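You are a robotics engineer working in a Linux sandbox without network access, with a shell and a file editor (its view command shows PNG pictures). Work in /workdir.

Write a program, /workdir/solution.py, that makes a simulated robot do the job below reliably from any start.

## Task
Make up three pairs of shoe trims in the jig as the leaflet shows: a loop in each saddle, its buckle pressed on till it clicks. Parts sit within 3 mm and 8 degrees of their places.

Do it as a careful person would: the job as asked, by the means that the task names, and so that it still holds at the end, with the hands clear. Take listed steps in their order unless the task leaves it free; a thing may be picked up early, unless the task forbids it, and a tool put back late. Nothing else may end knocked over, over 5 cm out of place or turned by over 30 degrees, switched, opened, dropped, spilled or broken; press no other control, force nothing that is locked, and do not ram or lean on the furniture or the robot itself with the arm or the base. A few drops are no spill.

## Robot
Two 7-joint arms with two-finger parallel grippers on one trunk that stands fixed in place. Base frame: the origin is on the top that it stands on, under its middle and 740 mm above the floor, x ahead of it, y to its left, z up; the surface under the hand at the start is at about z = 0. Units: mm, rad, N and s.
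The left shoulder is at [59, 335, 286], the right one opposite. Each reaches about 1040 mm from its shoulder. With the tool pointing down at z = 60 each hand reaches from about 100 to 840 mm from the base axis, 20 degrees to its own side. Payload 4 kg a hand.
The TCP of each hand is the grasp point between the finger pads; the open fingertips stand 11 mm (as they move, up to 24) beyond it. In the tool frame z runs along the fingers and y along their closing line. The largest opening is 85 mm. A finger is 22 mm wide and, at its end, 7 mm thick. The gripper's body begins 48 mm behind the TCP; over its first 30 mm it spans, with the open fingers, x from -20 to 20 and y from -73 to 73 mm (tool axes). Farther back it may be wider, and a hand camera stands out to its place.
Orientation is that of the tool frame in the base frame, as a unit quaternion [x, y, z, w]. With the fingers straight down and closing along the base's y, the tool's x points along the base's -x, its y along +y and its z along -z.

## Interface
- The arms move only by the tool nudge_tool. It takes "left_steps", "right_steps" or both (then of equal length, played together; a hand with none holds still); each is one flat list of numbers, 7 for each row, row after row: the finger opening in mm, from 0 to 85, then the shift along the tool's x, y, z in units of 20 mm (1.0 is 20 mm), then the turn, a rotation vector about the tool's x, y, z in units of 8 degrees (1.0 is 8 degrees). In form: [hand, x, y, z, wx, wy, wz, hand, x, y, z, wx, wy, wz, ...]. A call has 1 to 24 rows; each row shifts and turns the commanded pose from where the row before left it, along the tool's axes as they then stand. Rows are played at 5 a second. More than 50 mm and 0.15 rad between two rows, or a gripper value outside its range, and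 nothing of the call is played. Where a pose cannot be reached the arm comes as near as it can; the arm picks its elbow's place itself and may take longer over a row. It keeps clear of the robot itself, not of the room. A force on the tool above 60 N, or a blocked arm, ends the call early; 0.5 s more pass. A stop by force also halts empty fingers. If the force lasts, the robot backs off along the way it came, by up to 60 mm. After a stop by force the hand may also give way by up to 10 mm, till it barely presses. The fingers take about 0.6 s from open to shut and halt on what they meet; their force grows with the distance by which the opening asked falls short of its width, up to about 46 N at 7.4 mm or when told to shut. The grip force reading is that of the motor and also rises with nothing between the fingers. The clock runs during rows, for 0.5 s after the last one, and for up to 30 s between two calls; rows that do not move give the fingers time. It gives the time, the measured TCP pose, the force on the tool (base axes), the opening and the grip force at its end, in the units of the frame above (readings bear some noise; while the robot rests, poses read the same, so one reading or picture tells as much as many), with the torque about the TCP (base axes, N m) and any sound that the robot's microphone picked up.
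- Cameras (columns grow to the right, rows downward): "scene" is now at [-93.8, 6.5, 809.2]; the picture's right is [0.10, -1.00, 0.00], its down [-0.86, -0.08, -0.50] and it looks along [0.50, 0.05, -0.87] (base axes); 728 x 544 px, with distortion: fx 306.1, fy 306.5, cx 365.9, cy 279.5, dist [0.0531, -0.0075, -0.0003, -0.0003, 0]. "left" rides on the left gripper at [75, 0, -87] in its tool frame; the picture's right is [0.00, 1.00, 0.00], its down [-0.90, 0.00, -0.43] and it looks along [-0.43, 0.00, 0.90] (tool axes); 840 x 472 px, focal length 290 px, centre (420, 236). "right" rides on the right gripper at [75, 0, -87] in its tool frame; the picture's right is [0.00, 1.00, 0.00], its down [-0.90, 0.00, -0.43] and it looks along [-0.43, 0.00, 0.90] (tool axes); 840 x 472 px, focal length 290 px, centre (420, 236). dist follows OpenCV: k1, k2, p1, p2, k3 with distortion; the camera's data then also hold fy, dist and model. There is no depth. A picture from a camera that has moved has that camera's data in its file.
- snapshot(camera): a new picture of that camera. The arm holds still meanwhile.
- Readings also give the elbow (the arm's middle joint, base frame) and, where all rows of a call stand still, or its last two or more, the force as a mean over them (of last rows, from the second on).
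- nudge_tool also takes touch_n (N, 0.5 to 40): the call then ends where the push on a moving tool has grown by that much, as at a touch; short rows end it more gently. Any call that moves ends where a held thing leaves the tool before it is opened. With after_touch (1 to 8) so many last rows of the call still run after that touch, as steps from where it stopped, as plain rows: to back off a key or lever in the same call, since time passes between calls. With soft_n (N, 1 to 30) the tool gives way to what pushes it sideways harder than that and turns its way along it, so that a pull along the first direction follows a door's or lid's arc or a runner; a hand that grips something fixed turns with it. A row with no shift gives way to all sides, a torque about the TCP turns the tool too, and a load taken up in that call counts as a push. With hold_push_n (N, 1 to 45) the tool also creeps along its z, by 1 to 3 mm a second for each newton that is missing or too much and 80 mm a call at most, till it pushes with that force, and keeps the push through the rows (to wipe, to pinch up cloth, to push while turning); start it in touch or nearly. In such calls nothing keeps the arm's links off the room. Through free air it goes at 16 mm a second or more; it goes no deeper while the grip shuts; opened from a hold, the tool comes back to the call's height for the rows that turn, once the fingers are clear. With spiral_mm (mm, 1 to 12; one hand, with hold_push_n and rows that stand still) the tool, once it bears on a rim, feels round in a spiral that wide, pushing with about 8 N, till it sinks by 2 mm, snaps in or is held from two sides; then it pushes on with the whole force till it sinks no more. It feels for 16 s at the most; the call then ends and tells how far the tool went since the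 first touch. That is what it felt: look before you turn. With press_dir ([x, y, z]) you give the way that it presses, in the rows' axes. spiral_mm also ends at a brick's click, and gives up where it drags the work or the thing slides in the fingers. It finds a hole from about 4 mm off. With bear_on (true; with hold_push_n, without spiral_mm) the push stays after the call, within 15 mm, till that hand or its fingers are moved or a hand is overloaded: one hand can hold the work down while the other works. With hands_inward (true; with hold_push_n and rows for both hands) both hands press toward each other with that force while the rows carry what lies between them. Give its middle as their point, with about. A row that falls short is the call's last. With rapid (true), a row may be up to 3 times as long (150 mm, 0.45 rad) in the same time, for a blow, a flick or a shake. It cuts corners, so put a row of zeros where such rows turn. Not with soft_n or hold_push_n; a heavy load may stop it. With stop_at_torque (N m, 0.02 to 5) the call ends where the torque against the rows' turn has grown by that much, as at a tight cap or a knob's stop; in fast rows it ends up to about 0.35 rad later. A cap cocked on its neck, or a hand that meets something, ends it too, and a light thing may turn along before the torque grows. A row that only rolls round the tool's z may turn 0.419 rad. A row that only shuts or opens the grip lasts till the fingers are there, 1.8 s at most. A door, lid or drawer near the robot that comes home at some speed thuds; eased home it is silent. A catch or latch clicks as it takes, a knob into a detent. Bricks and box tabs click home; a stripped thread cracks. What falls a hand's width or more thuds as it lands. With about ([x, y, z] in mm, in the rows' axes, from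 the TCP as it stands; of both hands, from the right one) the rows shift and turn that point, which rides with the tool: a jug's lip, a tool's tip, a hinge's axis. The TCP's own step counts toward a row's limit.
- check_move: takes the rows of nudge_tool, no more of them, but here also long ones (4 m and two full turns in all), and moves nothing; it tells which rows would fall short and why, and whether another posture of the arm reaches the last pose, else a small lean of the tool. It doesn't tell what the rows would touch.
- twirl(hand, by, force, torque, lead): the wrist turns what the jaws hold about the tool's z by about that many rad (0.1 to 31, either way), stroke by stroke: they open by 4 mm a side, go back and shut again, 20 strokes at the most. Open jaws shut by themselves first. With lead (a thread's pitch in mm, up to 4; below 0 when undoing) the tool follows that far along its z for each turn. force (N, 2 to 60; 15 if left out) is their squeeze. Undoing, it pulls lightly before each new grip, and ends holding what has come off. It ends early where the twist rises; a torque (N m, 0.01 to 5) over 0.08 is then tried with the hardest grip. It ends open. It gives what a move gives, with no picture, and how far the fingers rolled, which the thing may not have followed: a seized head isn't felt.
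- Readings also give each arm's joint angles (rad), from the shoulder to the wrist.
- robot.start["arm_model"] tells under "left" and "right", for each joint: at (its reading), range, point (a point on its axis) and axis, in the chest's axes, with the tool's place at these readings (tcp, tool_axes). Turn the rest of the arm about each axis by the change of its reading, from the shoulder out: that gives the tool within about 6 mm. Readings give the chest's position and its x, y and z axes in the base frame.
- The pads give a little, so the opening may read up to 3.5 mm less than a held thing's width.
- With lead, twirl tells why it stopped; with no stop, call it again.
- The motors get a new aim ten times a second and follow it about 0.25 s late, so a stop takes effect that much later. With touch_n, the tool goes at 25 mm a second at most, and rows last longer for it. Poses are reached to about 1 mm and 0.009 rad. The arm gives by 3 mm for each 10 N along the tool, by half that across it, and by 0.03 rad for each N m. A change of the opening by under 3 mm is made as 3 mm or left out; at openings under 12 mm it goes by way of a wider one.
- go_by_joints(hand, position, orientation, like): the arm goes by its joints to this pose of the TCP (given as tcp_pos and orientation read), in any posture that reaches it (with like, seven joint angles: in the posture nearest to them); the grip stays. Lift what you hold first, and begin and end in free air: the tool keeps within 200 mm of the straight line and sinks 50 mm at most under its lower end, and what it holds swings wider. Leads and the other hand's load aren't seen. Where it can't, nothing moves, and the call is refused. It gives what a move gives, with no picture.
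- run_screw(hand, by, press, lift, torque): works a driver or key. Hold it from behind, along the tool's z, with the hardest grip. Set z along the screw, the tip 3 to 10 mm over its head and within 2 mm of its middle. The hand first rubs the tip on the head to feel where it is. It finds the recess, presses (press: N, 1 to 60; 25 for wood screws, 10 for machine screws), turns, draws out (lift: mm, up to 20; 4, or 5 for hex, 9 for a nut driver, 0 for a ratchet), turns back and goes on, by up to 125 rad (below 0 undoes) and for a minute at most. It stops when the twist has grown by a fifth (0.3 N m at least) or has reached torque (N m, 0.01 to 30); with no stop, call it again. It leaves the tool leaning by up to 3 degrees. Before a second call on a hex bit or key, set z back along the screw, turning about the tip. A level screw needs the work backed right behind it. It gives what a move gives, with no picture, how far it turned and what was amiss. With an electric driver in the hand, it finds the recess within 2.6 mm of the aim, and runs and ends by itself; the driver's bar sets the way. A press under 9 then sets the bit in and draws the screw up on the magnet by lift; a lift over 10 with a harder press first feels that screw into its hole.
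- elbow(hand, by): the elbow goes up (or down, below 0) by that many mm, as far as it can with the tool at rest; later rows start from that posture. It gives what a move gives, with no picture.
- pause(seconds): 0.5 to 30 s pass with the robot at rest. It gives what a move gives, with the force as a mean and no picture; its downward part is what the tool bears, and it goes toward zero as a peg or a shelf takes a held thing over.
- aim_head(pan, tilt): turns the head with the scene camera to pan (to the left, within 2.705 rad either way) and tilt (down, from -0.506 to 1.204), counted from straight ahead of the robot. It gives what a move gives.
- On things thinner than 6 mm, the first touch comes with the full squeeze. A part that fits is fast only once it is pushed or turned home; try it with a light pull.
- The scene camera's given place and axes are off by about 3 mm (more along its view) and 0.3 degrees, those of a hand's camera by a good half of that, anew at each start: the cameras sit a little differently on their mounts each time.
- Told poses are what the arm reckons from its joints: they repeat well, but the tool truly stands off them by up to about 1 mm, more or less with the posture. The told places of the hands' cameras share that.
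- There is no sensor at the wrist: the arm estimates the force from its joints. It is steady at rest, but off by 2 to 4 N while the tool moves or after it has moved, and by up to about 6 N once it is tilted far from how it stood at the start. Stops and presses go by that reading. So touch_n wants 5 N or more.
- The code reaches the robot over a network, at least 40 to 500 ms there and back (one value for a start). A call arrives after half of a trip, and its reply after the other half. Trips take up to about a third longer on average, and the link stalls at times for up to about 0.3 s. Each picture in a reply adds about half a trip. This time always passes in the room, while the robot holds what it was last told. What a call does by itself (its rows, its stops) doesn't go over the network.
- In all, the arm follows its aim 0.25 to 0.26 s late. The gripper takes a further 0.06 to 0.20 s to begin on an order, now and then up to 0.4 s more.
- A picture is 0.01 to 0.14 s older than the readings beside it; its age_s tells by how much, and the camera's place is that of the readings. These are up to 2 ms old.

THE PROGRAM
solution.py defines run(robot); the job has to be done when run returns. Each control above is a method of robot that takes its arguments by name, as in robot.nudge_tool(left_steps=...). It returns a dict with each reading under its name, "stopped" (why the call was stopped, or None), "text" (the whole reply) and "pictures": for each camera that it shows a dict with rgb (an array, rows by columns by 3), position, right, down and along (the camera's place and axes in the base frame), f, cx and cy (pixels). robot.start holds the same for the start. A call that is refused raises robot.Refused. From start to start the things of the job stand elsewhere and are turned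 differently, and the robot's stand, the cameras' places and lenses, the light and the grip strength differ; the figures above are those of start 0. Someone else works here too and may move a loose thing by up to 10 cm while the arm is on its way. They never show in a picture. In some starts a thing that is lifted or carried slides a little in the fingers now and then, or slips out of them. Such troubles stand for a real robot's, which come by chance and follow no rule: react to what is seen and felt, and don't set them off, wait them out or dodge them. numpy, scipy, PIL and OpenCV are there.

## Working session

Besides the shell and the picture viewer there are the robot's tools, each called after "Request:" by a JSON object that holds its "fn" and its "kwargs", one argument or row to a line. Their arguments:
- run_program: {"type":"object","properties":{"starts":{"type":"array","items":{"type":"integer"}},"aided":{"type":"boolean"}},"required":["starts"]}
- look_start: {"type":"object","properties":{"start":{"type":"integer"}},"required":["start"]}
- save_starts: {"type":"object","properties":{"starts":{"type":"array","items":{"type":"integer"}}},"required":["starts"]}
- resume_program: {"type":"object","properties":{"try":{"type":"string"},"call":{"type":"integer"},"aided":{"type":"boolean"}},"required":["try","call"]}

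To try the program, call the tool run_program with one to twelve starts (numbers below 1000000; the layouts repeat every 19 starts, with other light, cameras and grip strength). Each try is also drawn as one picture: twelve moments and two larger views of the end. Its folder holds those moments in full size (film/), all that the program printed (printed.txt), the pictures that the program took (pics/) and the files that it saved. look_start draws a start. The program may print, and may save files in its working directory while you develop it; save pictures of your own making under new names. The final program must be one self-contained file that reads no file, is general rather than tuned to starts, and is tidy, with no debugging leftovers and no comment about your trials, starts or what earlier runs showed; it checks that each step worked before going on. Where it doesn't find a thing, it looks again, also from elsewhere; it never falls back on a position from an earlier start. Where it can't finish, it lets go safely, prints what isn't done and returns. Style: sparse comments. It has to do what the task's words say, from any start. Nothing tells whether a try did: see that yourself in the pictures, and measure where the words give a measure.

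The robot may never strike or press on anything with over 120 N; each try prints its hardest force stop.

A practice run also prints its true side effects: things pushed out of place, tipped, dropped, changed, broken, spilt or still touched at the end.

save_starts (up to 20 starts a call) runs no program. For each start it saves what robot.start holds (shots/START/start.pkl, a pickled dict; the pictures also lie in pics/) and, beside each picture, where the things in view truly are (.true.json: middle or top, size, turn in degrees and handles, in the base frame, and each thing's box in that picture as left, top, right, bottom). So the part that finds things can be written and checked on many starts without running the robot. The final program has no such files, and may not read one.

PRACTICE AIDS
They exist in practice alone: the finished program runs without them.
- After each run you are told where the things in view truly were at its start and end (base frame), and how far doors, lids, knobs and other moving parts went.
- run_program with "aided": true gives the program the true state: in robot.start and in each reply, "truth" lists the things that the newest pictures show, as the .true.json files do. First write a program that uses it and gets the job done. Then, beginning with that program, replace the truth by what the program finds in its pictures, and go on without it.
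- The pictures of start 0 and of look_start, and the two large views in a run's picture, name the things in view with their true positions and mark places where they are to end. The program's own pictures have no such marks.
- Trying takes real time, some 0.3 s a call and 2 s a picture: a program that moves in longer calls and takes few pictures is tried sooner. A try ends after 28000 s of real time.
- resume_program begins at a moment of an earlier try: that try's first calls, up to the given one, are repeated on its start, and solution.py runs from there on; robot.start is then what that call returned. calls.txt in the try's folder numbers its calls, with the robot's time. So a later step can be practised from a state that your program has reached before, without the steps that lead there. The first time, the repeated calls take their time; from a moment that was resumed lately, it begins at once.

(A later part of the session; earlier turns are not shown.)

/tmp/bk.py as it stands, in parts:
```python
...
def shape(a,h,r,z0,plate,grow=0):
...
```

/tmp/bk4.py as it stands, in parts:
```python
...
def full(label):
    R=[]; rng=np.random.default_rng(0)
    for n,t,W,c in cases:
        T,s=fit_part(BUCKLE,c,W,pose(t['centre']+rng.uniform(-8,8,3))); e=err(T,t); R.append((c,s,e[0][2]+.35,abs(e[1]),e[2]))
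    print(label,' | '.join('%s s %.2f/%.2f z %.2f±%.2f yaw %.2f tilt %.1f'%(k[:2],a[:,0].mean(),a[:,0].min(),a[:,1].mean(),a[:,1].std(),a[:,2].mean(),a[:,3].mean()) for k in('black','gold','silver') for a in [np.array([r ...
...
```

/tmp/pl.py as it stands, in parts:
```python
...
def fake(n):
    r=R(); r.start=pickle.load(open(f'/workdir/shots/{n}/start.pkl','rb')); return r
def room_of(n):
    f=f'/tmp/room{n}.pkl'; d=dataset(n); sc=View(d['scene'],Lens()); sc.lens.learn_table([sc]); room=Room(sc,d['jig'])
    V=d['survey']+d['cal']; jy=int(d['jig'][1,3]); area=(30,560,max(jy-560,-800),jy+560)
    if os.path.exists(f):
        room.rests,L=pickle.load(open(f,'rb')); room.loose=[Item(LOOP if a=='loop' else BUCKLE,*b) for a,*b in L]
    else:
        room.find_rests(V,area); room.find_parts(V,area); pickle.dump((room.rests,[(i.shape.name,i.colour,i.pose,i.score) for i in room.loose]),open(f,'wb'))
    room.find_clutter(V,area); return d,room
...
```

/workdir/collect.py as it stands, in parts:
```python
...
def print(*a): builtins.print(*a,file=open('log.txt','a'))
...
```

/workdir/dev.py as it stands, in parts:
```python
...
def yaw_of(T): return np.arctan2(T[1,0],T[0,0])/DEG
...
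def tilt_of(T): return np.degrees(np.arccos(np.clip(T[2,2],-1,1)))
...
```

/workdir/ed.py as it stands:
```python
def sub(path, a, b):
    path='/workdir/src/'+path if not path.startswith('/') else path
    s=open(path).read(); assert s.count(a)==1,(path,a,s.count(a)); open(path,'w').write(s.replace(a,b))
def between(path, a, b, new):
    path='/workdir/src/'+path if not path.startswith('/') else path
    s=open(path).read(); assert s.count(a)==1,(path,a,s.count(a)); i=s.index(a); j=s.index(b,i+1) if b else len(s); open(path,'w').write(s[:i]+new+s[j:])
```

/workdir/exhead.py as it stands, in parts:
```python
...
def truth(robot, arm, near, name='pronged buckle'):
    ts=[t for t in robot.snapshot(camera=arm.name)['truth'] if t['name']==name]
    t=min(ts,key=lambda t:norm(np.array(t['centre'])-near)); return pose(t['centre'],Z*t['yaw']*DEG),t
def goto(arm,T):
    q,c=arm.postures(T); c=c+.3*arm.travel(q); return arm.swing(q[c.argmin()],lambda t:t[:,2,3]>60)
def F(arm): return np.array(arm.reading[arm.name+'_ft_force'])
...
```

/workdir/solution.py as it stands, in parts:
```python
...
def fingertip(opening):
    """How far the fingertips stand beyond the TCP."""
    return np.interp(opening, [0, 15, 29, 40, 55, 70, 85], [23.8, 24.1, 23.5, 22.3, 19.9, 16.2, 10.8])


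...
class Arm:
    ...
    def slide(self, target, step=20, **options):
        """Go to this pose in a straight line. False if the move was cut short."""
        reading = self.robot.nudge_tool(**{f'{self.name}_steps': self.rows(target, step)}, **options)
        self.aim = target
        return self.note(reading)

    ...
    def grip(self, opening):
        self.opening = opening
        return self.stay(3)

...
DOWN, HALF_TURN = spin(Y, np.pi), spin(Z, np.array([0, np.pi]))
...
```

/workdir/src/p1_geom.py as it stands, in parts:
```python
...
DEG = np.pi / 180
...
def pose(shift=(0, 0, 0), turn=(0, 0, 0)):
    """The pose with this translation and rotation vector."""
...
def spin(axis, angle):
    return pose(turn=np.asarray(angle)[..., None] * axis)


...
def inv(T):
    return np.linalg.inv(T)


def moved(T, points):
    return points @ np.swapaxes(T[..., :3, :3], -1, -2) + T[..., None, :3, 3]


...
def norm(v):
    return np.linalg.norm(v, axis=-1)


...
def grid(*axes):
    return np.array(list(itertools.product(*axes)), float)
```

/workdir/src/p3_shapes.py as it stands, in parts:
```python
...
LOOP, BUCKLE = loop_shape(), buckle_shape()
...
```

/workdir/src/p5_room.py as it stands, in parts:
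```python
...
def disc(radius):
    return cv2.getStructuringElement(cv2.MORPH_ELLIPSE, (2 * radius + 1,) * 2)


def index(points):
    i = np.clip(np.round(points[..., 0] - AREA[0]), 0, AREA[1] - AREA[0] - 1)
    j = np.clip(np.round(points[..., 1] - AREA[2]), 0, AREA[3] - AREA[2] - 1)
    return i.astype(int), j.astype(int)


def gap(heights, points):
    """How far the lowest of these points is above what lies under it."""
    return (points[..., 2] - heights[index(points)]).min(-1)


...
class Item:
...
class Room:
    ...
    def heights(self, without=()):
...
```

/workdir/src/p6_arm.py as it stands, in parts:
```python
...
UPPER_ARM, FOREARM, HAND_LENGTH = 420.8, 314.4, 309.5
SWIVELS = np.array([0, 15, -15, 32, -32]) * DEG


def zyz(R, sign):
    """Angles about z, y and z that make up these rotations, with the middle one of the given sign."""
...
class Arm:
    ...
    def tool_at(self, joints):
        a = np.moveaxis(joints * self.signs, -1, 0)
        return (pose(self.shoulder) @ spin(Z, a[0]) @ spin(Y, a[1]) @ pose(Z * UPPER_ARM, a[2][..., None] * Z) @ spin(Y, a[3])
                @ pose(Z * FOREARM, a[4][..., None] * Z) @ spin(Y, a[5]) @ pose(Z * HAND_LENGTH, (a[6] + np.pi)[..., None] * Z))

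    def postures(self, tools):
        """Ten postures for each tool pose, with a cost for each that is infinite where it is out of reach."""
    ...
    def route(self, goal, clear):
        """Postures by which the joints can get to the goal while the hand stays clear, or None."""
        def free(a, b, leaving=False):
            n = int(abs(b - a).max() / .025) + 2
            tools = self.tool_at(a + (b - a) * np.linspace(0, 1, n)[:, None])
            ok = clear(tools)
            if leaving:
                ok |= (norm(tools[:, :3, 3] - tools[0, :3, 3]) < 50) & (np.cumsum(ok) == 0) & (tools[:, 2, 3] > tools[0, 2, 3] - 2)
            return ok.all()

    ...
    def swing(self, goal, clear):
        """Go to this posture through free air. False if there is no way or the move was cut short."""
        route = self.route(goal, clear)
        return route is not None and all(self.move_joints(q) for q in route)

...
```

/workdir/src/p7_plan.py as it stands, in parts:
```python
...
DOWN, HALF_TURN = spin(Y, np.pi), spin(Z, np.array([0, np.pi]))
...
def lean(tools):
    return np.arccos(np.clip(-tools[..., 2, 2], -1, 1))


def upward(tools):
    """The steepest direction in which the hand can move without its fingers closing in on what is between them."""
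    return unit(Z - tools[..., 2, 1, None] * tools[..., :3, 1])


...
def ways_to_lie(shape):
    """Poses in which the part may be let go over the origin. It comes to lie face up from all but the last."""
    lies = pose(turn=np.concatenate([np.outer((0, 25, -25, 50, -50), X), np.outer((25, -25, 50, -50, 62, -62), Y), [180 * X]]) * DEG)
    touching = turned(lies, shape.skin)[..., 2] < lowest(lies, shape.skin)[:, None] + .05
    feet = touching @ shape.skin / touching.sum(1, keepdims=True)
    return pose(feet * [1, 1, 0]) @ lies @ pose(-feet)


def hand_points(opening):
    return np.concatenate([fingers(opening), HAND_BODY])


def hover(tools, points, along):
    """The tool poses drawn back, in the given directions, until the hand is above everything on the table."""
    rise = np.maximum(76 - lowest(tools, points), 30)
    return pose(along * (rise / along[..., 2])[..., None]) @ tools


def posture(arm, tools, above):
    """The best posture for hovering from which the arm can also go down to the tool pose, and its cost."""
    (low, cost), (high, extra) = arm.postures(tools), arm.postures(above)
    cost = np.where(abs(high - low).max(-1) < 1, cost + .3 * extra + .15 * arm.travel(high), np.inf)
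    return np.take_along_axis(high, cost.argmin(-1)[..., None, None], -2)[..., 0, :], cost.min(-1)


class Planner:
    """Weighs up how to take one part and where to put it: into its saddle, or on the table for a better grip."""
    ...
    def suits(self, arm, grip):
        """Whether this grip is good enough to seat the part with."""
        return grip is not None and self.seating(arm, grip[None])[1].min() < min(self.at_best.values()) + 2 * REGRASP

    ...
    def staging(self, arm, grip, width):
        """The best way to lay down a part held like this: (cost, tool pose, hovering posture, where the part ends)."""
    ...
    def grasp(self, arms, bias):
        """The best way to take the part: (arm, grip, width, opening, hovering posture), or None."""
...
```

View /workdir/v/a.png

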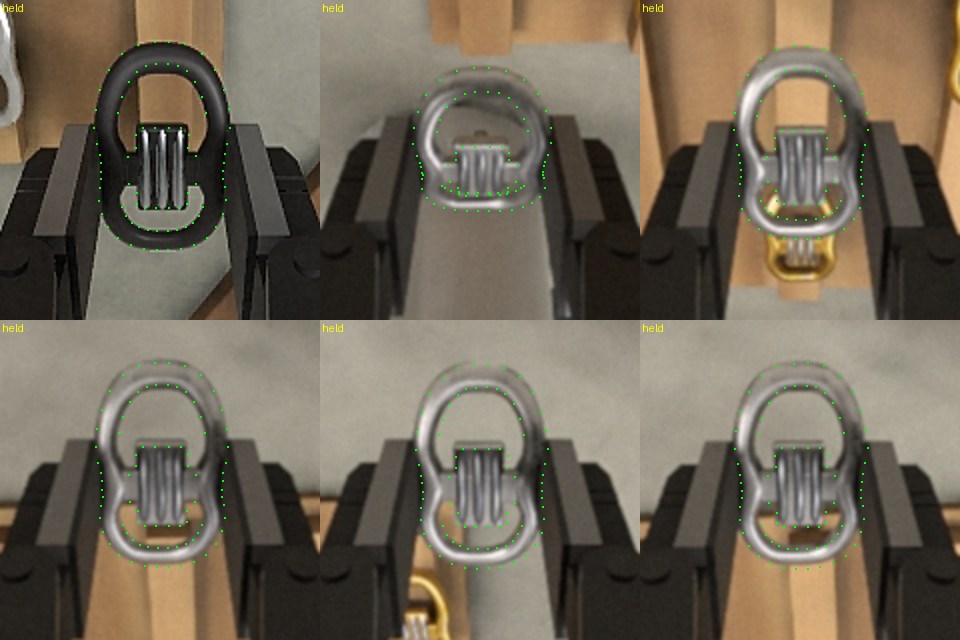

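```bash
cd /workdir && grep SURVEY runs/028_start2/log.txt | sed -n 5p | cut -c1-700; grep SURVEY runs/028_start8/log.txt | sed -n 4p | cut -c1-700; grep SURVEY runs/028_start13/log.txt | tail -2 | cut -c1-700;  for n in 1344 1351 1356 1372 1430; do sed -n "$((n-1)),${n}p" runs/028_start2/solution.py; done; cat /tmp/pl.py /tmp/t1.py; cat dev.py
```

```text
#418 t827 SURVEY 2 rests; black b 0.73 [ 253 -377   23]; silver b 0.59 [ 299 -278   23]; tan l 0.84 [354  13  32]; gold b 0.56 [ 330 -332   23]; red l 0.80 [309 287   9]; black b 0.39 [ 269 -228   23]; black l 0.42 [432 464  13]; black b 0.23 [433 435  16]; black l 0.29 [283 -51  32]
#344 t640 SURVEY 2 rests; black b 0.57 [432  71   4]; gold b 0.51 [ 367 -190   23]; silver b 0.50 [ 341 -135   23]; gold b 0.47 [ 260 -173   23]; silver b 0.45 [ 234 -119   23]; black b 0.44 [ 285 -228   23]; black l 0.54 [ 2 -1 27]; black b 0.25 [418 625  23]; black b 0.24 [435 592   9]; black l 0.22 [327 101  34]
#875 t1904 SURVEY 2 rests; silver b 0.68 [ 355 -331   16]; gold b 0.64 [ 248 -598   23]; black l 0.64 [429 231  25]; black l 0.59 [428 188  25]; gold b 0.36 [322 175  29]; black l 0.51 [ 283 -298   29]; black l 0.47 [ 347 -295   12]; silver b 0.31 [236 194  15]; black l 0.36 [ 377 -300    7]; red l 0.36 [ 305 -365   43]; silver b 0.19 [ 378 -348   25]; silver b 0.18 [ 328 -359   20]; red l 0.23 [ 513 -197   33]; tan l 0.20 [ 512 -316   38]
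#1199 t2567 SURVEY 2 rests; gold b 0.70 [ 380 -580    5]; black l 0.52 [428 189  31]; black l 0.49 [430 229  26]; silver b 0.30 [ 356 -331   17]; black b 0.23 [ 340 -311   26]; black l 0.31 [ 293 -300   28]
        if not arm.swing(q, self.clear(arm)) or not arm.can_slide(tool):
            return self.fail(arm, tool)
            self.withdraw(arm)
            return self.fail(arm, tool)
            self.release(arm, opening)
            return self.fail(arm, tool)
                self.withdraw(arm)
            self.fail(arm, tool)
                grip = grip if arm.holding else None
                self.fail(arm, arm.tool_at(q[cost.argmin()]))
exec(open('/workdir/dev.py').read())
class R: pass
def fake(n):
    r=R(); r.start=pickle.load(open(f'/workdir/shots/{n}/start.pkl','rb')); return r
def room_of(n):
    f=f'/tmp/room{n}.pkl'; d=dataset(n); sc=View(d['scene'],Lens()); sc.lens.learn_table([sc]); room=Room(sc,d['jig'])
    V=d['survey']+d['cal']; jy=int(d['jig'][1,3]); area=(30,560,max(jy-560,-800),jy+560)
    if os.path.exists(f):
        room.rests,L=pickle.load(open(f,'rb')); room.loose=[Item(LOOP if a=='loop' else BUCKLE,*b) for a,*b in L]
    else:
        room.find_rests(V,area); room.find_parts(V,area); pickle.dump((room.rests,[(i.shape.name,i.colour,i.pose,i.score) for i in room.loose]),open(f,'wb'))
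    room.find_clutter(V,area); return d,room
if __name__=='__main__':
  for n in map(int,sys.argv[1:]):
    d,room=room_of(n); r=fake(n); arms=[Arm(r,'left'),Arm(r,'right')]; t0=time.time(); out=[]
    for it in room.loose:
        t=min((t for t in d['things'] if t['name'] in KINDS),key=lambda t:norm(it.pose[:3,3]-t['centre']))
        if norm(it.pose[:3,3]-t['centre'])>10: continue
        k=WANTED[it.shape].index(it.colour)+3; P=Planner(room,arms,it,k,[]); p=P.grasp(arms,lambda a:0)
        if p is None: out.append(f'NONE {it.shape.name} {t["centre"]} {t["tilt"]}'); continue
        arm,G,w,o,q=p; di=P.seating(arm,G[None])[1].min(); ti=P.tightness((it.pose@G)[None],w,o)[0]
        if di==np.inf or ti>1 or o-w<9:
            s=f'{it.shape.name} {t["centre"]} t{t["tilt"]} {arm.name} w{w:.0f} m{(o-w)/2} lean {lean(it.pose@G)/DEG:.0f}/{lean(G)/DEG:.0f} tight {ti:.1f} '
            if di==np.inf: c,T,_=P.staging(arm,G,w); s+=f'stage {c:.1f} {T[:3,3].round()} t{tilt_of(T):.0f}'
            out.append(s)
    print(n,'%.0fs'%(time.time()-t0),len(room.loose),'\n   '.join(['']+out),flush=True)
exec(open('/tmp/pl.py').read().split("if __name__")[0])
for sh in (LOOP,BUCKLE):
    print(sh.name,len(GRIPS[sh][0]), sh.skin.min(0), sh.skin.max(0)); print(ways_to_lie(sh)[:,:3,3])
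d,room=room_of(1); r=fake(1); arms=[Arm(r,'left'),Arm(r,'right')]
def show(it,k):
    t0=time.time(); P=Planner(room,arms,it,k,[]); p=P.grasp(arms,lambda a:0)
    if p is None: print('NONE',it.shape.name,it.pose[:3,3],time.time()-t0); return
    arm,G,w,o,q=p; di=P.seating(arm,G[None])[1].min(); T=it.pose@G
    i=np.abs(GRIPS[it.shape][0]-G).sum((1,2)).argmin()
    s=f'{it.shape.name} {it.pose[:3,3]} t{tilt_of(it.pose):.0f} {arm.name} w{w:.0f} m{(o-w)/2} lean {lean(T)/DEG:.0f} camup {T[2,0]:.1f} gcost {GRIPS[it.shape][2][i]:.1f} tip {lowest(T,fingertips(w)):.1f} body {lowest(T,HAND_BODY):.0f} tight {P.tightness(T[None],w,o)[0]:.1f} direct {di:.1f}'
    if di==np.inf:
        c,tool,_,pl=P.staging(arm,G,w); s+=f' stage {c:.1f} {pl[:3,3].round()} t{tilt_of(pl):.0f} release tilt {tilt_of(tool@inv(G)):.0f} lean {lean(tool)/DEG:.0f} low {lowest(tool@inv(G),it.shape.skin):.1f} body {lowest(tool,HAND_BODY):.0f}'
    print(s,'%.1fs'%(time.time()-t0))
for it in room.loose:
    if it.shape is LOOP: show(it,WANTED[LOOP].index(it.colour))
for sh,c in((LOOP,'red'),(BUCKLE,'gold')):
  for xy,yaw in(((380,-30),20),((400,-300),100),((150,480),0)):
    it=Item(sh,c,pose([*xy,0],Z*yaw*DEG)@ways_to_lie(sh)[-1]); show(it,2)
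import os; os.environ['OMP_NUM_THREADS']='1'
import pickle,time,glob,json,sys
from PIL import Image,ImageDraw
for f in sorted(glob.glob('/workdir/src/p[0-9]*.py')): exec(compile(open(f).read(),f,'exec'))
np.set_printoptions(precision=2,suppress=True,linewidth=200)
cv2.setNumThreads(1)
def yaw_of(T): return np.arctan2(T[1,0],T[0,0])/DEG
def dataset(n,cal=True):
    d=pickle.load(open(glob.glob(f'/workdir/runs/01[45]_start{n}/data.pkl')[-1] if n!=13 else '/workdir/runs/015_start13/data.pkl','rb'))
    d['lens']={a:Lens() for a in('left','right')}
    for k in('cal','survey','close'):
        vs=[]
        for p in d[k]:
            v=View(p,d['lens'][p['arm']],p['width']); v.p=p; v.arm=p['arm']; vs.append(v)
        d[k]=vs
    for a,l in d['lens'].items(): l.learn_table([v for v in d['cal']+d['survey'] if v.arm==a])
    f=f'/tmp/cal{n}.pkl'
    if cal and os.path.exists(f):
        c=pickle.load(open(f,'rb')); d['jig']=c['jig']
        for a in d['lens']: d['lens'][a].offset=c[a]
    return d
SETS=[0,1,3,4,7,8,9,11,12,13,16,17,18]
def draw(v,shape,T,r=60,s=3,txt='',centre=None,col=(0,255,0)):
    u=v.pixels(T[None,:3,3] if centre is None else np.array([centre],float))[0].astype(int)
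    im=Image.fromarray(v.rgb).crop((u[0]-r,u[1]-r,u[0]+r,u[1]+r)).resize((2*r*s,2*r*s),Image.BICUBIC); dr=ImageDraw.Draw(im)
    P,_,vis=shape.outline(moved(inv(T),v.camera[None,:3,3])); uv=(v.pixels(moved(T,P))[vis]-u+r+.5)*s
    for a,b in uv: dr.rectangle([a-.5,b-.5,a+.5,b+.5],fill=col)
    dr.text((2,2),txt,fill=(255,255,0)); return im
def tilt_of(T): return np.degrees(np.arccos(np.clip(T[2,2],-1,1)))
def closeups(d):
    out={}
    for v in d['close']: out.setdefault(tuple(v.p['target']),[]).append(v)
    return [(next(t for t in d['things'] if tuple(t['centre'])==k),vs) for k,vs in out.items()]
KINDS={'slotted loop':(LOOP,('red','tan','black')),'pronged buckle':(BUCKLE,('gold','silver','black'))}
def true_colour(t,V):
    sh,cs=KINDS[t['name']]; T=pose(t['centre'],Z*t['yaw']*DEG)[None]
    return cs[int(np.argmax([coloured(sh,c,V,T)[0] for c in cs]))]
def err(T,t): return T[:3,3]-t['centre'],(yaw_of(T)-t['yaw']+90)%180-90,tilt_of(T)-t['tilt']
class Run:
    """views of a try by call number"""
    def __init__(s,name):
        s.dir=f'/workdir/runs/{name}/'
        calls=[int(l.split()[0]) for l in open(s.dir+'calls.txt') if l.split()[-1]=='snapshot']
        for l in open(s.dir+'log.txt'):
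            if 'REFUSED' in l: k=int(l.split()[1]); calls=[c+(c>=k) for c in calls]
        files=sorted((f for f in os.listdir(s.dir+'pics') if f.endswith('.png') and not f.startswith('000')),key=lambda f:int(f.split('_')[0]))
        assert len(calls)==len(files),(len(calls),len(files))
        s.files=dict(zip(calls,files)); s.lens={a:Lens() for a in('left','right')}
        s.w={}; last={'l':85,'r':85}; rows={}
        for l in open(s.dir+'all.txt'):
            p=l.split(); rows[int(p[0])]=(p[2],float(p[p.index('w')+1]))
        for n in range(1,max(calls)+1):
            if n in rows: last[rows[n][0]]=rows[n][1]
            if n in s.files: s.w[n]=last[s.files[n].split('_')[1][0]]
        f=f'/tmp/lens_{name}.pkl'
        if os.path.exists(f): s.lens,s.jigs=pickle.load(open(f,'rb')); return
        s.jigs={}
        for a,l in s.lens.items():
            ns=[n for n in calls if a in s.files[n]]
            V=[s.view(n) for n in ns[:4]]; l.learn_table([s.view(n) for n in ns[:9]])
            jig=spot_fixture(JIG,V,(100,520,-500,400),2,np.arange(-2,3)*DEG)[0][1]
            s.jigs[a],sc=calibrate(l,V,jig)
        pickle.dump((s.lens,s.jigs),open(f,'wb'))
    def view(s,n):
        f=s.files[n]; p=json.load(open(s.dir+'pics/'+f[:-3]+'json')); p['rgb']=np.array(Image.open(s.dir+'pics/'+f).convert('RGB'))
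        a=f.split('_')[1][:-4]; v=View(p,s.lens[a],s.w[n]); v.arm=a; v.n=n; return v
    def views(s,a,b): return [s.view(n) for n in s.files if a<=n<=b]
def rebuild(name,a,b):
    """room from the survey views of a try"""
    r=Run(name); st=pickle.load(open(f'/workdir/shots/{int(name.split("start")[1])%19}/start.pkl','rb'))
    sc=View(st['pictures']['scene'],Lens()); sc.lens.learn_table([sc]); jig=r.jigs['right']; room=Room(sc,jig); V=r.views(a,b); jy=int(jig[1,3]); area=(20,580,max(jy-560,-800),min(jy+560,800))
    room.find_rests(V,area); room.find_parts(V,area); room.find_clutter(V,area)
    class F: start=st
    return r,room,[Arm(F,'left'),Arm(F,'right')],V
def plan_image(room,area,s=2):
    h=room.heights(); im=np.dstack([np.clip(h*6,0,255)]*3); im[room.clutter>0,0]=160
    i,j=index(np.array([area[0],area[2]])); im=im[i:i+area[1]-area[0],j:j+area[3]-area[2]][::-1,::-1]
    return Image.fromarray(im.astype('u1')).resize((im.shape[1]*s,im.shape[0]*s),0)
```

```bash
cd /workdir && mkdir -p bak/src_c && cp src/*.py bak/src_c/ && cat ed.py && cat > /tmp/t2.py <<'E'
exec(open('/tmp/pl.py').read().split("if __name__")[0])
N=int(sys.argv[1]); d,room=room_of(N); r=fake(N); arms=[Arm(r,'left'),Arm(r,'right')]
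room.loose=[i for i in room.loose if i.shape is BUCKLE and i.score>.45][:3]
print('jig',room.jig[:3,3])
def setq(arm,q): arm.reading=dict(arm.reading); arm.reading[arm.name+'_joint angles']=q
def clear(arm,pts): return lambda tools: gap(room.ceiling,moved(tools,pts))>0
def story(it,k):
    out=f'{it.shape.name} {it.pose[:2,3].round()} y{yaw_of(it.pose):.0f}:'; t0=time.time()
    for step in range(5):
        P=Planner(room,arms,it,k,[]); p=P.grasp(arms,lambda a:0)
        if p is None: out+=' NONE'; break
        arm,G,w,o,q=p; T=it.pose@G
        Jq=arm.joints; setq(arm,arm.postures(pose([260,590*arm.side,300])@DOWN)[0][0]); rt=arm.route(q,clear(arm,hand_points(o)))
        out+=f' {arm.name[0]}{w:.0f}/{lean(T)/DEG:.0f} r{rt and len(rt)}'
        if P.suits(arm,G): out+=' OK'; break
        pts=np.concatenate([hand_points(w),moved(inv(G),it.shape.box)])
        qs,c=arm.postures(hover(T,pts,upward(T))); setq(arm,qs[np.argmin(np.where(c<np.inf,abs(qs-q).max(1),99))])
        c,tool,q2,pl=P.staging(arm,G,w)
        if c==np.inf: out+=' nostage'; break
        rt=arm.route(q2,clear(arm,pts)); out+=f'>{pl[:2,3].round()} t{tilt_of(tool@inv(G)):.0f}/{lean(tool)/DEG:.0f} r{rt and len(rt)};'
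        if rt is None and len(sys.argv)>2: print(arm.joints,q2,clear(arm,pts)(arm.tool_at(np.array([arm.joints,q2]))), gap(room.ceiling,moved(arm.tool_at(np.array([arm.joints,q2])),pts)))
        it.pose=pl; setq(arm,q2)
    print(out,'%.0fs'%(time.time()-t0),flush=True)
rng=np.random.default_rng(0); H=cv2.dilate(np.maximum(room.heights(),room.clutter),disc(30))
for sh,c,n in((BUCKLE,'gold',9),(LOOP,'red',4)):
  for _ in range(n):
    while 1:
        xy=np.array([rng.uniform(80,480),room.jig[1,3]+rng.uniform(-350,350),0])
        if H[index(xy)]==0: break
    it=Item(sh,c,pose(xy,Z*rng.uniform(0,6.28))@ways_to_lie(sh)[-1]); story(it,2)
E
python /tmp/t2.py 9 v
```

```text
def sub(path, a, b):
    path='/workdir/src/'+path if not path.startswith('/') else path
    s=open(path).read(); assert s.count(a)==1,(path,a,s.count(a)); open(path,'w').write(s.replace(a,b))
def between(path, a, b, new):
    path='/workdir/src/'+path if not path.startswith('/') else path
    s=open(path).read(); assert s.count(a)==1,(path,a,s.count(a)); i=s.index(a); j=s.index(b,i+1) if b else len(s); open(path,'w').write(s[:i]+new+s[j:])
jig [260.4   50.71   0.  ]
[-0.15  0.88 -0.    1.99  2.34 -1.23 -0.23] [ 0.82  1.03 -0.    1.34  0.2   1.77  0.16] [ True  True] [4. 4.]
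buckle [ 335. -110.] y15: r55/0 r1>[ 320. -140.] t180/0 r1; r29/60 r2>[ 320. -140.] t62/58 rNone; r29/0 r1 OK 1s
[-0.48  0.93  0.    1.76  2.22 -1.29 -0.41] [-0.44  0.87  0.    1.8  -0.93  1.26 -0.45] [ True  True] [4. 4.]
buckle [454. 272.] y1: l55/0 r1>[480. 260.] t180/0 r2; l29/60 r2>[480. 260.] t62/58 rNone; l29/0 r1 OK 1s
[-0.62  0.87 -0.    2.02  2.17 -1.18 -0.24] [ 0.98  0.78 -0.    2.13  1.01  1.12  0.22] [ True  True] [4. 4.]
buckle [ 423. -276.] y-97: r29/60 r2>[ 400. -260.] t62/58 rNone; r29/0 r1 OK 1s
buckle [150. 305.] y-165: l29/60 r2>[480. 340.] t62/58 r2; l29/0 r1 OK 0s
[ 0.6   0.85  0.    2.12 -1.86 -1.09  0.18] [-0.78  0.81  0.    2.02 -1.14  1.12 -0.34] [ True  True] [4. 4.]
buckle [479. 387.] y-113: l29/60 r2>[480. 380.] t62/58 rNone; l29/0 r1 OK 1s
[-0.91  0.84  0.    2.29  1.81 -1.05 -0.01] [-0.59  0.92  0.    1.65 -0.8   1.38 -0.48] [ True  True] [4. 4.]
buckle [436. 355.] y129: l29/60 r2>[480. 340.] t62/58 rNone; l29/0 r1 OK 1s
[-0.14  0.91 -0.    1.85  2.35 -1.3  -0.31] [ 0.82  1.03 -0.    1.34  0.2   1.77  0.16] [ True  True] [4. 4.]
buckle [ 395. -132.] y-45: r55/0 r1>[ 360. -140.] t180/0 r1; r29/60 r2>[ 320. -140.] t62/58 rNone; r29/0 r1 OK 1s
buckle [ 399. -138.] y19: l29/60 r2>[400. -60.] t62/58 r2; l29/0 r2 OK 1s
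[ 1.55  0.84 -0.    2.23 -2.1  -1.08  0.07] [-0.3   0.76 -0.    2.44 -1.31  1.    0.06] [ True  True] [4. 4.]
buckle [116. 107.] y107: r55/0 r1>[ 320. -140.] t180/0 r1; r29/60 r2>[ 320. -140.] t62/58 rNone; r29/0 r1 OK 1s
[ 1.54  0.84 -0.    2.41 -1.85 -1.01 -0.13] [-0.28  0.7  -0.    2.38 -1.26  1.03 -0.07] [ True  True] [4. 4.]
loop [ 349. -160.] y-21: r29/60 r2>[ 340. -140.] t62/58 rNone; r29/0 r1 OK 2s
[0.03 0.87 0.   1.6  0.22 1.48 0.18] [-0.99  0.93  0.    1.95  2.1  -1.35 -0.24] [ True  True] [4. 4.]
loop [328. 397.] y-19: l29/48 r1>[440. 420.] t62/70 rNone; l29/0 r1 OK 2s
[ 0.07  0.84 -0.    2.33  1.39 -1.05  0.03] [ 1.37  0.72 -0.    2.25  1.15  1.08  0.19] [ True  True] [4. 4.]
loop [394.  -9.] y-96: r29/60 r2>[ 360. -140.] t62/58 rNone; r29/0 r1 OK 2s
[ 0.68  0.63  0.    2.15 -0.16  1.09 -0.09] [-0.64  1.    0.    2.22  1.67 -1.32  0.07] [ True  True] [4. 4.]
loop [126. 211.] y-26: l29/42 r1>[480. 260.] t62/76 rNone; l29/0 r1 OK 1s
```

```bash
cd /workdir && python - <<'E'
from ed import *
between('p6_arm.py',"        start = self.joints\n","    def swing(",'''        start = self.joints
        if free(start, goal, True):
            return [goal]
        shifts = grid((0, -70, -140, 70), (0,), (30, 90, 180, 280))
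        shifts = pose(shifts[np.argsort(norm(shifts))])
        for fractions in ([(.5,), (.2,), (.8,), (0,), (1,)], [(0, 1)], [(0, .5, 1)]):
            direct = start + (goal - start) * np.array(fractions)[..., None]
            vias = shifts[:, None, None] @ self.tool_at(direct)
            q, cost = self.postures(vias)
            cost = np.where(clear(vias)[..., None], cost + 2 * abs(q - direct[..., None, :]).max(-1), np.inf)
            q = np.take_along_axis(q, cost.argmin(-1)[..., None, None], -2)[..., 0, :]
            for way in q[np.isfinite(cost.min(-1)).all(-1)]:
                if free(start, way[0], True) and all(free(a, b) for a, b in zip(way, [*way[1:], goal])):
                    return [*way, goal]
        return None

''')
E
python /tmp/t2.py 9 v; python /tmp/t2.py 13 v
```

```text
jig [260.4   50.71   0.  ]
[-0.15  0.88 -0.    1.99  2.34 -1.23 -0.23] [ 0.82  1.03 -0.    1.34  0.2   1.77  0.16] [ True  True] [4. 4.]
buckle [ 335. -110.] y15: r55/0 r1>[ 320. -140.] t180/0 r1; r29/60 r2>[ 320. -140.] t62/58 rNone; r29/0 r1 OK 1s
[-0.48  0.93  0.    1.76  2.22 -1.29 -0.41] [-0.44  0.87  0.    1.8  -0.93  1.26 -0.45] [ True  True] [4. 4.]
buckle [454. 272.] y1: l55/0 r1>[480. 260.] t180/0 r2; l29/60 r2>[480. 260.] t62/58 rNone; l29/0 r1 OK 1s
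buckle [ 423. -276.] y-97: r29/60 r2>[ 400. -260.] t62/58 r3; r29/0 r1 OK 1s
buckle [150. 305.] y-165: l29/60 r2>[480. 340.] t62/58 r2; l29/0 r1 OK 1s
buckle [479. 387.] y-113: l29/60 r2>[480. 380.] t62/58 r3; l29/0 r1 OK 1s
buckle [436. 355.] y129: l29/60 r2>[480. 340.] t62/58 r3; l29/0 r1 OK 1s
[-0.14  0.91 -0.    1.85  2.35 -1.3  -0.31] [ 0.82  1.03 -0.    1.34  0.2   1.77  0.16] [ True  True] [4. 4.]
buckle [ 395. -132.] y-45: r55/0 r1>[ 360. -140.] t180/0 r1; r29/60 r2>[ 320. -140.] t62/58 rNone; r29/0 r1 OK 1s
buckle [ 399. -138.] y19: l29/60 r2>[400. -60.] t62/58 r2; l29/0 r2 OK 1s
buckle [116. 107.] y107: r55/0 r1>[ 320. -140.] t180/0 r1; r29/60 r2>[ 320. -140.] t62/58 r3; r29/0 r1 OK 1s
loop [ 349. -160.] y-21: r29/60 r2>[ 340. -140.] t62/58 r3; r29/0 r1 OK 2s
[0.03 0.87 0.   1.6  0.22 1.48 0.18] [-0.99  0.93  0.    1.95  2.1  -1.35 -0.24] [ True  True] [4. 4.]
loop [328. 397.] y-19: l29/48 r1>[440. 420.] t62/70 rNone; l29/0 r1 OK 2s
loop [394.  -9.] y-96: r29/60 r2>[ 360. -140.] t62/58 r3; r29/0 r1 OK 2s
loop [126. 211.] y-26: l29/42 r1>[480. 260.] t62/76 r3; l29/0 r1 OK 1s
jig [ 312.02 -300.83   -0.  ]
buckle [  96. -639.] y-67: r29/60 r1>[ 140. -660.] t62/58 r2; r29/0 r1 OK 1s
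[ 0.63  0.92  0.    1.82  2.6  -1.39 -0.24] [1.42 0.98 0.   1.49 0.13 1.69 0.09] [ True  True] [4. 4.]
buckle [ 81. -51.] y12: r29/54 r2>[140.  60.] t180/54 r1; l29/60 r2>[140.  60.] t62/58 rNone; r29/0 r1 OK 1s
buckle [ 372. -528.] y-49: r29/0 r1>[ 420. -500.] t180/0 r1; r29/60 r1>[ 420. -500.] t62/58 r2; r29/0 r1 OK 1s
buckle [ 130. -181.] y-127: l55/0 r1>[140.  60.] t180/0 r1; r29/60 r2>[480.  20.] t62/58 r3; r29/0 r2 OK 1s
buckle [479.  36.] y-113: l55/0 r2>[440.  20.] t180/0 r1; l29/60 r2>[440.  20.] t62/58 r2; r29/0 r2 OK 1s
buckle [ 340. -169.] y140: r29/0 r1>[440.  20.] t180/0 r1; r29/60 r2>[420.  20.] t62/58 r3; r29/0 r2 OK 1s
buckle [ 134. -146.] y-171: r29/60 r2>[ 420. -500.] t62/58 r2; r29/0 r1 OK 1s
buckle [436.   3.] y129: r29/60 r2>[420.  20.] t62/58 r2; r29/0 r2 OK 1s
[ 0.63  0.92  0.    1.82  2.6  -1.39 -0.24] [1.42 0.98 0.   1.49 0.13 1.69 0.09] [ True  True] [4. 4.]
buckle [ 171. -215.] y30: l29/0 r1>[140.  60.] t180/0 r1; l29/60 r2>[140.  60.] t62/58 rNone; r29/0 r1 OK 1s
loop [ 413. -100.] y86: l29/60 r2>[460.  20.] t62/58 r3; r29/0 r2 OK 2s
loop [ 431. -610.] y121: r29/42 r1>[ 420. -580.] t62/76 r2; r29/0 r1 OK 1s
loop [ 140. -336.] y-73: r29/54 r2>[ 420. -500.] t62/64 r2; r29/0 r1 OK 2s
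loop [ 116. -245.] y107: r29/42 r1>[ 420. -460.] t62/76 r3; r29/0 r1 OK 1s
```

```bash
cd /workdir && cat > /tmp/t3.py <<'E'
exec(open('/tmp/pl.py').read().split("if __name__")[0])
def route2(self, goal, clear, LIFTS, FR):
    def free(a, b, leaving=False):
        n = int(abs(b - a).max() / .025) + 2
        tools = self.tool_at(a + (b - a) * np.linspace(0, 1, n)[:, None])
        ok = clear(tools)
        if leaving:
            ok |= (norm(tools[:, :3, 3] - tools[0, :3, 3]) < 50) & (np.cumsum(ok) == 0) & (tools[:, 2, 3] > tools[0, 2, 3] - 2)
        return ok.all()
    start=self.joints
    if free(start,goal,True): return [goal]
    for fractions,lift in itertools.product(FR,LIFTS):
        way = start + (goal - start) * np.array(fractions)[:, None] + lift
        if ((way>self.limits[:,0]+.03)&(way<self.limits[:,1]-.03)).all() and free(start, way[0], True) and all(free(a, b) for a, b in zip(way, [*way[1:], goal])):
            return [*way, goal]
L=grid((0,),(-.08,-.2,-.35,-.5,-.7),(0,),(0,.15,.35,.6),(0,),(0,),(0,)); L=L[np.argsort(norm(L))]
rng=np.random.default_rng(0)
for N in (9,13):
  d,room=room_of(N); r=fake(N); arms=[Arm(r,'left'),Arm(r,'right')]; print(arms[0].limits.T)
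  pts=hand_points(40); clear=lambda tools: gap(room.ceiling,moved(tools,pts))>0
  for maxlean in (30,75):
   res=[]
   for arm in arms:
    n=3000; T=pose(np.c_[rng.uniform(80,500,n),arm.side*rng.uniform(-100,600,n),np.full(n,30)])@spin(Z,rng.uniform(0,6.3,n))@spin(Y,rng.uniform(0,maxlean,n)*DEG)@DOWN@spin(Z,rng.choice([0,np.pi],n))
    A=hover(T,pts,upward(T)); q,c=posture(arm,T,A); q=q[(c<6)&clear(A)]
    for a,b in zip(q[:100],q[100:200]):
        arm.reading=dict(arm.reading); arm.reading[arm.name+'_joint angles']=a
        t0=time.time(); r1=arm.route(b,clear); t1=time.time(); r2=route2(arm,b,clear,L,[(.5,),(0,1)]); t2=time.time()
        top=lambda r: np.nan if r is None else max(arm.tool_at(np.array(r))[:,2,3])
        res.append((r1 is None,r2 is None,r1 is None and r2 is None,len(r1 or []),len(r2 or []),t1-t0,t2-t1,top(r1),top(r2)))
   print(N,maxlean,np.nanmean(res,0))
E
python /tmp/t3.py
```

```text
[[-3.05 -2.2  -3.05  0.03 -3.05 -2.04 -3.05]
 [ 3.05  2.2   3.05  2.53  3.05  2.04  3.05]]
9 30 [  0.     0.01   0.     1.78   1.82   0.01   0.   147.55 169.57]
9 75 [  0.06   0.03   0.02   1.9    2.04   0.02   0.01 177.1  197.23]
[[-3.05 -2.2  -3.05  0.03 -3.05 -2.04 -3.05]
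 [ 3.05  2.2   3.05  2.53  3.05  2.04  3.05]]
13 30 [  0.     0.     0.     1.76   1.75   0.01   0.   137.9  159.65]
13 75 [  0.07   0.01   0.01   1.87   2.09   0.02   0.01 172.85 207.08]
```

```bash
cd /workdir && cp bak/src_c/p6_arm.py src/p6_arm.py && python - <<'E'
from ed import *
between('p6_arm.py',"        start = self.joints\n","    def swing(",'''        start = self.joints
        if free(start, goal, True):
            return [goal]
        tools = self.tool_at(start + (goal - start) * np.array([[.5], [.2], [.8], [0], [1]]))
        vias = (DETOURS[:, None] @ tools).reshape(-1, 4, 4)
        q, cost = self.postures(vias[clear(vias)])
        cost = cost + abs(q - start).max(-1) + abs(q - goal).max(-1)
        ways = [[via[costs.argmin()], goal] for via, costs in zip(q, cost) if costs.min() < np.inf]
        ways += [[start + lift, goal + lift, goal] for lift in LIFTS if max(start[3], goal[3]) + lift[3] < self.limits[3, 1] - .03]
        return next((way for way in ways if free(start, way[0], True) and all(map(free, way, way[1:]))), None)

''')
sub('p6_arm.py',"SWIVELS = np.array([0, 15, -15, 32, -32]) * DEG\n","""SWIVELS = np.array([0, 15, -15, 32, -32]) * DEG
DETOURS = pose(sorted(grid((0, -70, -140, 70), (0,), (30, 90, 180, 280)), key=norm))
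LIFTS = sorted(grid((0,), (-.08, -.2, -.35, -.5, -.7), (0,), (0, .15, .35, .6, -.2), (0,), (0,), (0,)), key=norm)
""")
E
python /tmp/t2.py 9 v; python /tmp/t2.py 13 v | grep -c None; cat exhead.py; cat ex10.py
```

```text
jig [260.4   50.71   0.  ]
buckle [ 335. -110.] y15: r55/0 r1>[ 320. -140.] t180/0 r1; r29/60 r2>[ 320. -140.] t62/58 r3; r29/0 r1 OK 1s
buckle [454. 272.] y1: l55/0 r1>[480. 260.] t180/0 r2; l29/60 r2>[480. 260.] t62/58 r3; l29/0 r1 OK 1s
buckle [ 423. -276.] y-97: r29/60 r2>[ 400. -260.] t62/58 r3; r29/0 r1 OK 1s
buckle [150. 305.] y-165: l29/60 r2>[480. 340.] t62/58 r2; l29/0 r1 OK 1s
buckle [479. 387.] y-113: l29/60 r2>[480. 380.] t62/58 r3; l29/0 r1 OK 1s
buckle [436. 355.] y129: l29/60 r2>[480. 340.] t62/58 r3; l29/0 r1 OK 1s
buckle [ 395. -132.] y-45: r55/0 r1>[ 360. -140.] t180/0 r1; r29/60 r2>[ 320. -140.] t62/58 r3; r29/0 r1 OK 1s
buckle [ 399. -138.] y19: l29/60 r2>[400. -60.] t62/58 r2; l29/0 r2 OK 1s
buckle [116. 107.] y107: r55/0 r1>[ 320. -140.] t180/0 r1; r29/60 r2>[ 320. -140.] t62/58 r3; r29/0 r1 OK 1s
loop [ 349. -160.] y-21: r29/60 r2>[ 340. -140.] t62/58 r3; r29/0 r1 OK 1s
loop [328. 397.] y-19: l29/48 r1>[440. 420.] t62/70 r3; l29/0 r1 OK 2s
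loop [394.  -9.] y-96: r29/60 r2>[ 360. -140.] t62/58 r3; r29/0 r1 OK 1s
loop [126. 211.] y-26: l29/42 r1>[480. 260.] t62/76 r3; l29/0 r1 OK 1s
0
np.set_printoptions(precision=1, suppress=True, linewidth=250)
def truth(robot, arm, near, name='pronged buckle'):
    ts=[t for t in robot.snapshot(camera=arm.name)['truth'] if t['name']==name]
    t=min(ts,key=lambda t:norm(np.array(t['centre'])-near)); return pose(t['centre'],Z*t['yaw']*DEG),t
def goto(arm,T):
    q,c=arm.postures(T); c=c+.3*arm.travel(q); return arm.swing(q[c.argmin()],lambda t:t[:,2,3]>60)
def F(arm): return np.array(arm.reading[arm.name+'_ft_force'])
def G(arm): return arm.reading[arm.name+'_grasp_force']
def run(robot):
    arm=Arm(robot,'right'); 
    for near,dy,turn,force in (((313,-204,23.),-30,0,6),((302,-263,23.),-26,25,6),((292,-322,23.),17,0,8),((224,-189,23.),-30,0,4)):
        near=np.array(near)
        goto(arm,pose(near+100*Z+[40,0,0])@DOWN)
        B,t=truth(robot,arm,near); B[2,3]=22.65
        ref=pose(B[:3,3],Z*-10*DEG)
        tool=pose(Z*21.4+[-1,-.3,0])@B@DOWN
        if near[0]<250: tool=tool@pose(Z*22)@spin(Y,-8*DEG)@pose(Z*-22)
        arm.grip(41); arm.slide(pose(Z*30)@tool); arm.slide(tool,step=3); arm.grip(17); arm.slide(pose(Z*20)@tool,step=8)
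        t2=pose(ref[:3,1]*dy+Z*3)@tool@spin(Z,turn*DEG); arm.slide(pose(Z*10)@t2); arm.slide(t2,step=4); arm.grip(40); arm.slide(pose(Z*60)@t2)
        B,t=truth(robot,arm,t2[:3,3]-30*Z); print('dropped',t['centre'],t['yaw'],t['tilt'])
        top=pose(B[:3,3]+Z*(3+24))@spin(Z,(t['yaw']+90)*DEG)@DOWN
        if near[0]<250: top=pose(top[:3,3]-24*Z)@spin(Y,6*DEG)@pose(24*Z-top[:3,3])@top
        arm.grip(16); arm.slide(pose(Z*50)@top); arm.slide(pose(Z*-6)@top,step=2,touch_n=5); print(' touch',arm.tool[:3,3],F(arm))
        d=95+40-(B[:3,3]-[258,-255,0])@ref[:3,0]
        down=(-arm.tool[2,:3]).tolist()
        r=arm.slide(pose(ref[:3,0]*d)@arm.aim,step=6,hold_push_n=force,press_dir=down); print(' dragged',d,r,arm.tool[:3,3],F(arm),str(arm.reading['stopped'])[:90],arm.reading.get('heard'))
        arm.aim=arm.tool; arm.slide(pose(Z*70)@arm.aim)
        B,t=truth(robot,arm,arm.tool[:3,3]-90*Z); print(' now',t['centre'],t['yaw'],t['tilt'])
```

```bash
cd /workdir && cat > ex11.py <<'E'
def run(robot):
    arm=Arm(robot,'right'); near=np.array((313,-204,23.))
    goto(arm,pose(near+100*Z+[40,0,0])@DOWN)
    B,t=truth(robot,arm,near); B[2,3]=22.65
    tool=pose(Z*21.4+[-1,-.3,0])@B@DOWN
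    arm.grip(41); arm.slide(pose(Z*30)@tool); arm.slide(tool,step=3); arm.grip(17); arm.slide(pose(Z*30)@tool,step=8)
    place=np.array([430,-300,4.65]); t2=pose(place+Z*22.4)@DOWN
    arm.slide(pose(Z*60)@t2); arm.slide(t2,step=6); arm.grip(40); arm.slide(pose(Z*70)@t2)
    for o,h,dy,dyaw,sq in ((62,'touch',0,0,12),(62,1,0,0,12),(62,0,0,0,12),(62,-1,0,0,12),(62,-2,0,0,12),(62,'touch',4,8,12),(62,'touch',0,0,5),(62,-1,0,0,5),(68,-1,0,0,5),(62,'touch',4,8,5)):
        B,t=truth(robot,arm,place)
        if t['tilt']>20: print('tilted',t); break
        B[2,3]=0; place=B[:3,3]+4*Z
        tools=B@pose([0,dy,fingertip(55.2)+(0 if h=='touch' else h)],Z*(90+dyaw)*DEG)@HALF_TURN@DOWN; tool=tools[(tools[:,:3,0]@arm.tool[:3,0]).argmax()]
        arm.grip(o); arm.slide(pose(Z*60)@tool); arm.slide(pose(Z*12)@tool,step=8)
        if h=='touch':
            arm.slide(pose(-Z*5)@tool,step=2,touch_n=6); z=arm.tool[2,3]-tool[2,3]; f=F(arm); arm.aim=arm.tool; arm.slide(pose(Z*1.)@arm.tool); print(' touch at',round(z,1),f,'then',round(arm.tool[2,3]-tool[2,3],1),F(arm))
        else: arm.slide(tool,step=2)
        z0=arm.tool[2,3]-tool[2,3]; arm.grip(55.2-sq); w=arm.width; f=F(arm); g=G(arm)
        arm.slide(pose(Z*60)@tool,step=10); B2,t2=truth(robot,arm,place)
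        print(o,h,dy,dyaw,sq,'z',round(z0,1),'w',w,'F',f,'g',g,'-> w',arm.width,t2['centre'],t2['yaw'],t2['tilt'],'was',t['centre'],t['yaw'])
        if t2['centre'][2]>30: arm.slide(pose(Z*1.5)@tool,step=6,touch_n=8); arm.aim=arm.tool; arm.grip(66); arm.slide(pose(Z*60)@tool)
        else: arm.grip(66)
E
cat src/p[1-7]*.py exhead.py ex11.py > solution.py
```

```text
(no output)
```

Request:
{"fn": "run_program", "kwargs": {
  "starts": [0],
  "aided": true
}}

```text
start 0: the program ran to its end; ended at 136 s after 105 calls; force stops 1, the hardest at 63 N; side effects: none; picture: runs/029_start0/film.png
truly, at the start (base frame, mm): slotted loop middle [364.0, 112.0, 21.0], turned -100.0 degrees; slotted loop middle [374.0, 234.0, 15.0], turned -141.0 degrees; slotted loop middle [222.0, -106.0, 12.0], turned 19.0 degrees; slotted loop middle [368.0, 330.0, 6.0], turned 0.0 degrees; slotted loop middle [274.0, 214.0, 24.0], turned 145.0 degrees; slotted loop middle [265.0, 328.0, 6.0], turned -172.0 degrees; pronged buckle middle [203.0, -307.0, 23.0], turned -12.0 degrees; pronged buckle middle [313.0, -204.0, 23.0], turned -11.0 degrees; pronged buckle middle [224.0, -189.0, 23.0], turned -10.0 degrees; pronged buckle middle [302.0, -263.0, 23.0], turned -9.0 degrees; pronged buckle middle [214.0, -248.0, 23.0], turned -8.0 degrees; pronged buckle middle [292.0, -322.0, 23.0], turned -7.0 degrees; leaflet middle [562.0, -81.0, 133.0], turned -100.0 degrees; buckle rest middle [258.0, -255.0, 9.0], turned -100.0 degrees; loop rest middle [285.0, 194.0, 9.0], turned -81.0 degrees; gauge peg middle [355.0, 416.0, 45.0], turned -90.0 degrees
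truly, at the end (base frame, mm): slotted loop middle [364.0, 112.0, 21.0], turned -100.0 degrees; slotted loop middle [374.0, 234.0, 15.0], turned -141.0 degrees; slotted loop middle [222.0, -106.0, 12.0], turned 19.0 degrees; slotted loop middle [368.0, 330.0, 6.0], turned 0.0 degrees; slotted loop middle [274.0, 214.0, 24.0], turned 145.0 degrees; slotted loop middle [265.0, 328.0, 6.0], turned -172.0 degrees; pronged buckle middle [203.0, -307.0, 23.0], turned -12.0 degrees; pronged buckle middle [432.0, -292.0, 5.0], turned 7.0 degrees; pronged buckle middle [224.0, -189.0, 23.0], turned -10.0 degrees; pronged buckle middle [302.0, -263.0, 23.0], turned -9.0 degrees; pronged buckle middle [214.0, -248.0, 23.0], turned -8.0 degrees; pronged buckle middle [292.0, -322.0, 23.0], turned -7.0 degrees; buckle rest middle [258.0, -255.0, 9.0], turned -100.0 degrees; leaflet middle [563.0, -76.0, 133.0], turned -100.0 degrees; loop rest middle [285.0, 194.0, 9.0], turned -81.0 degrees; leather swatch middle [279.0, -650.0, 19.0], turned -90.0 degrees
 touch at 24.6 [ 0.2 -0.6  1.8] then 25.7 [ 0.9 -0.8  1.5]
62 touch 0 0 12 z 25.7 w 43.7 F [ 0.9 -0.7  1.5] g 0.1 -> w 43.7 [431.0, -300.0, 5.0] 0.0 0 was [431.0, -300.0, 5.0] 0.0
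62 1 0 0 12 z 8.8 w 43.7 F [ 0.3 -0.3  1.5] g 0.1 -> w 43.7 [431.0, -300.0, 5.0] 0.0 0 was [431.0, -300.0, 5.0] 0.0
62 0 0 0 12 z 8.6 w 43.7 F [ 0.9 -1.4  2.2] g 0.1 -> w 43.7 [431.0, -300.0, 5.0] 0.0 0 was [431.0, -300.0, 5.0] 0.0
62 -1 0 0 12 z 9.0 w 43.7 F [ 1.5 -1.   0.2] g 0.0 -> w 43.7 [431.0, -300.0, 5.0] 0.0 0 was [431.0, -300.0, 5.0] 0.0
62 -2 0 0 12 z 9.3 w 43.7 F [ 0.2 -1.3  0.7] g 0.1 -> w 43.7 [430.0, -300.0, 5.0] 0.0 0 was [431.0, -300.0, 5.0] 0.0
 touch at 21.1 [-0.6  0.3  1.4] then 22.2 [ 0.4 -1.2  1.5]
62 touch 4 8 12 z 22.2 w 43.7 F [ 0.3 -1.2  1.6] g 0.1 -> w 43.7 [430.0, -300.0, 5.0] 0.0 0 was [430.0, -300.0, 5.0] 0.0
 touch at -2.0 [-0.7 -2.   9. ] then -1.9 [-0.9 -2.8  6.8]
62 touch 0 0 5 z -1.9 w 48.4 F [-0.5 -2.2 10.9] g 2.0 -> w 51.2 [432.0, -292.0, 5.0] 8.0 0 was [430.0, -300.0, 5.0] 0.0
62 -1 0 0 5 z 5.6 w 50.4 F [-1.  -1.   0.1] g 0.1 -> w 50.4 [432.0, -292.0, 5.0] 7.0 0 was [432.0, -292.0, 5.0] 8.0
68 -1 0 0 5 z 5.4 w 50.4 F [-1.  -1.2  3. ] g 0.1 -> w 50.4 [432.0, -292.0, 5.0] 7.0 0 was [432.0, -292.0, 5.0] 7.0
 touch at 18.1 [ 1.7 -2.6  0.7] then 19.2 [ 1.7 -2.7  1. ]
62 touch 4 8 5 z 19.2 w 50.4 F [ 1.8 -2.6  1.1] g 0.1 -> w 50.4 [432.0, -292.0, 5.0] 7.0 0 was [432.0, -292.0, 5.0] 7.0
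```

```bash
cd /workdir && sed -n 10,34p runs/029_start0/calls.txt | cut -c1-200
```

```text
10 19.6 s nudge_tool
11 21.0 s nudge_tool
12 21.1 s snapshot
13 22.7 s nudge_tool
14 26.8 s nudge_tool
15 28.3 s nudge_tool
16 30.8 s nudge_tool
17 31.8 s nudge_tool
18 33.3 s nudge_tool
19 34.1 s nudge_tool
20 34.2 s snapshot
21 35.6 s nudge_tool
22 35.8 s snapshot
23 37.2 s nudge_tool
24 38.0 s nudge_tool
25 39.0 s nudge_tool
26 40.8 s nudge_tool
27 42.4 s nudge_tool
28 44.4 s nudge_tool
29 44.5 s snapshot
30 45.9 s nudge_tool
31 46.0 s snapshot
32 47.5 s nudge_tool
33 48.2 s nudge_tool
34 50.2 s nudge_tool
```

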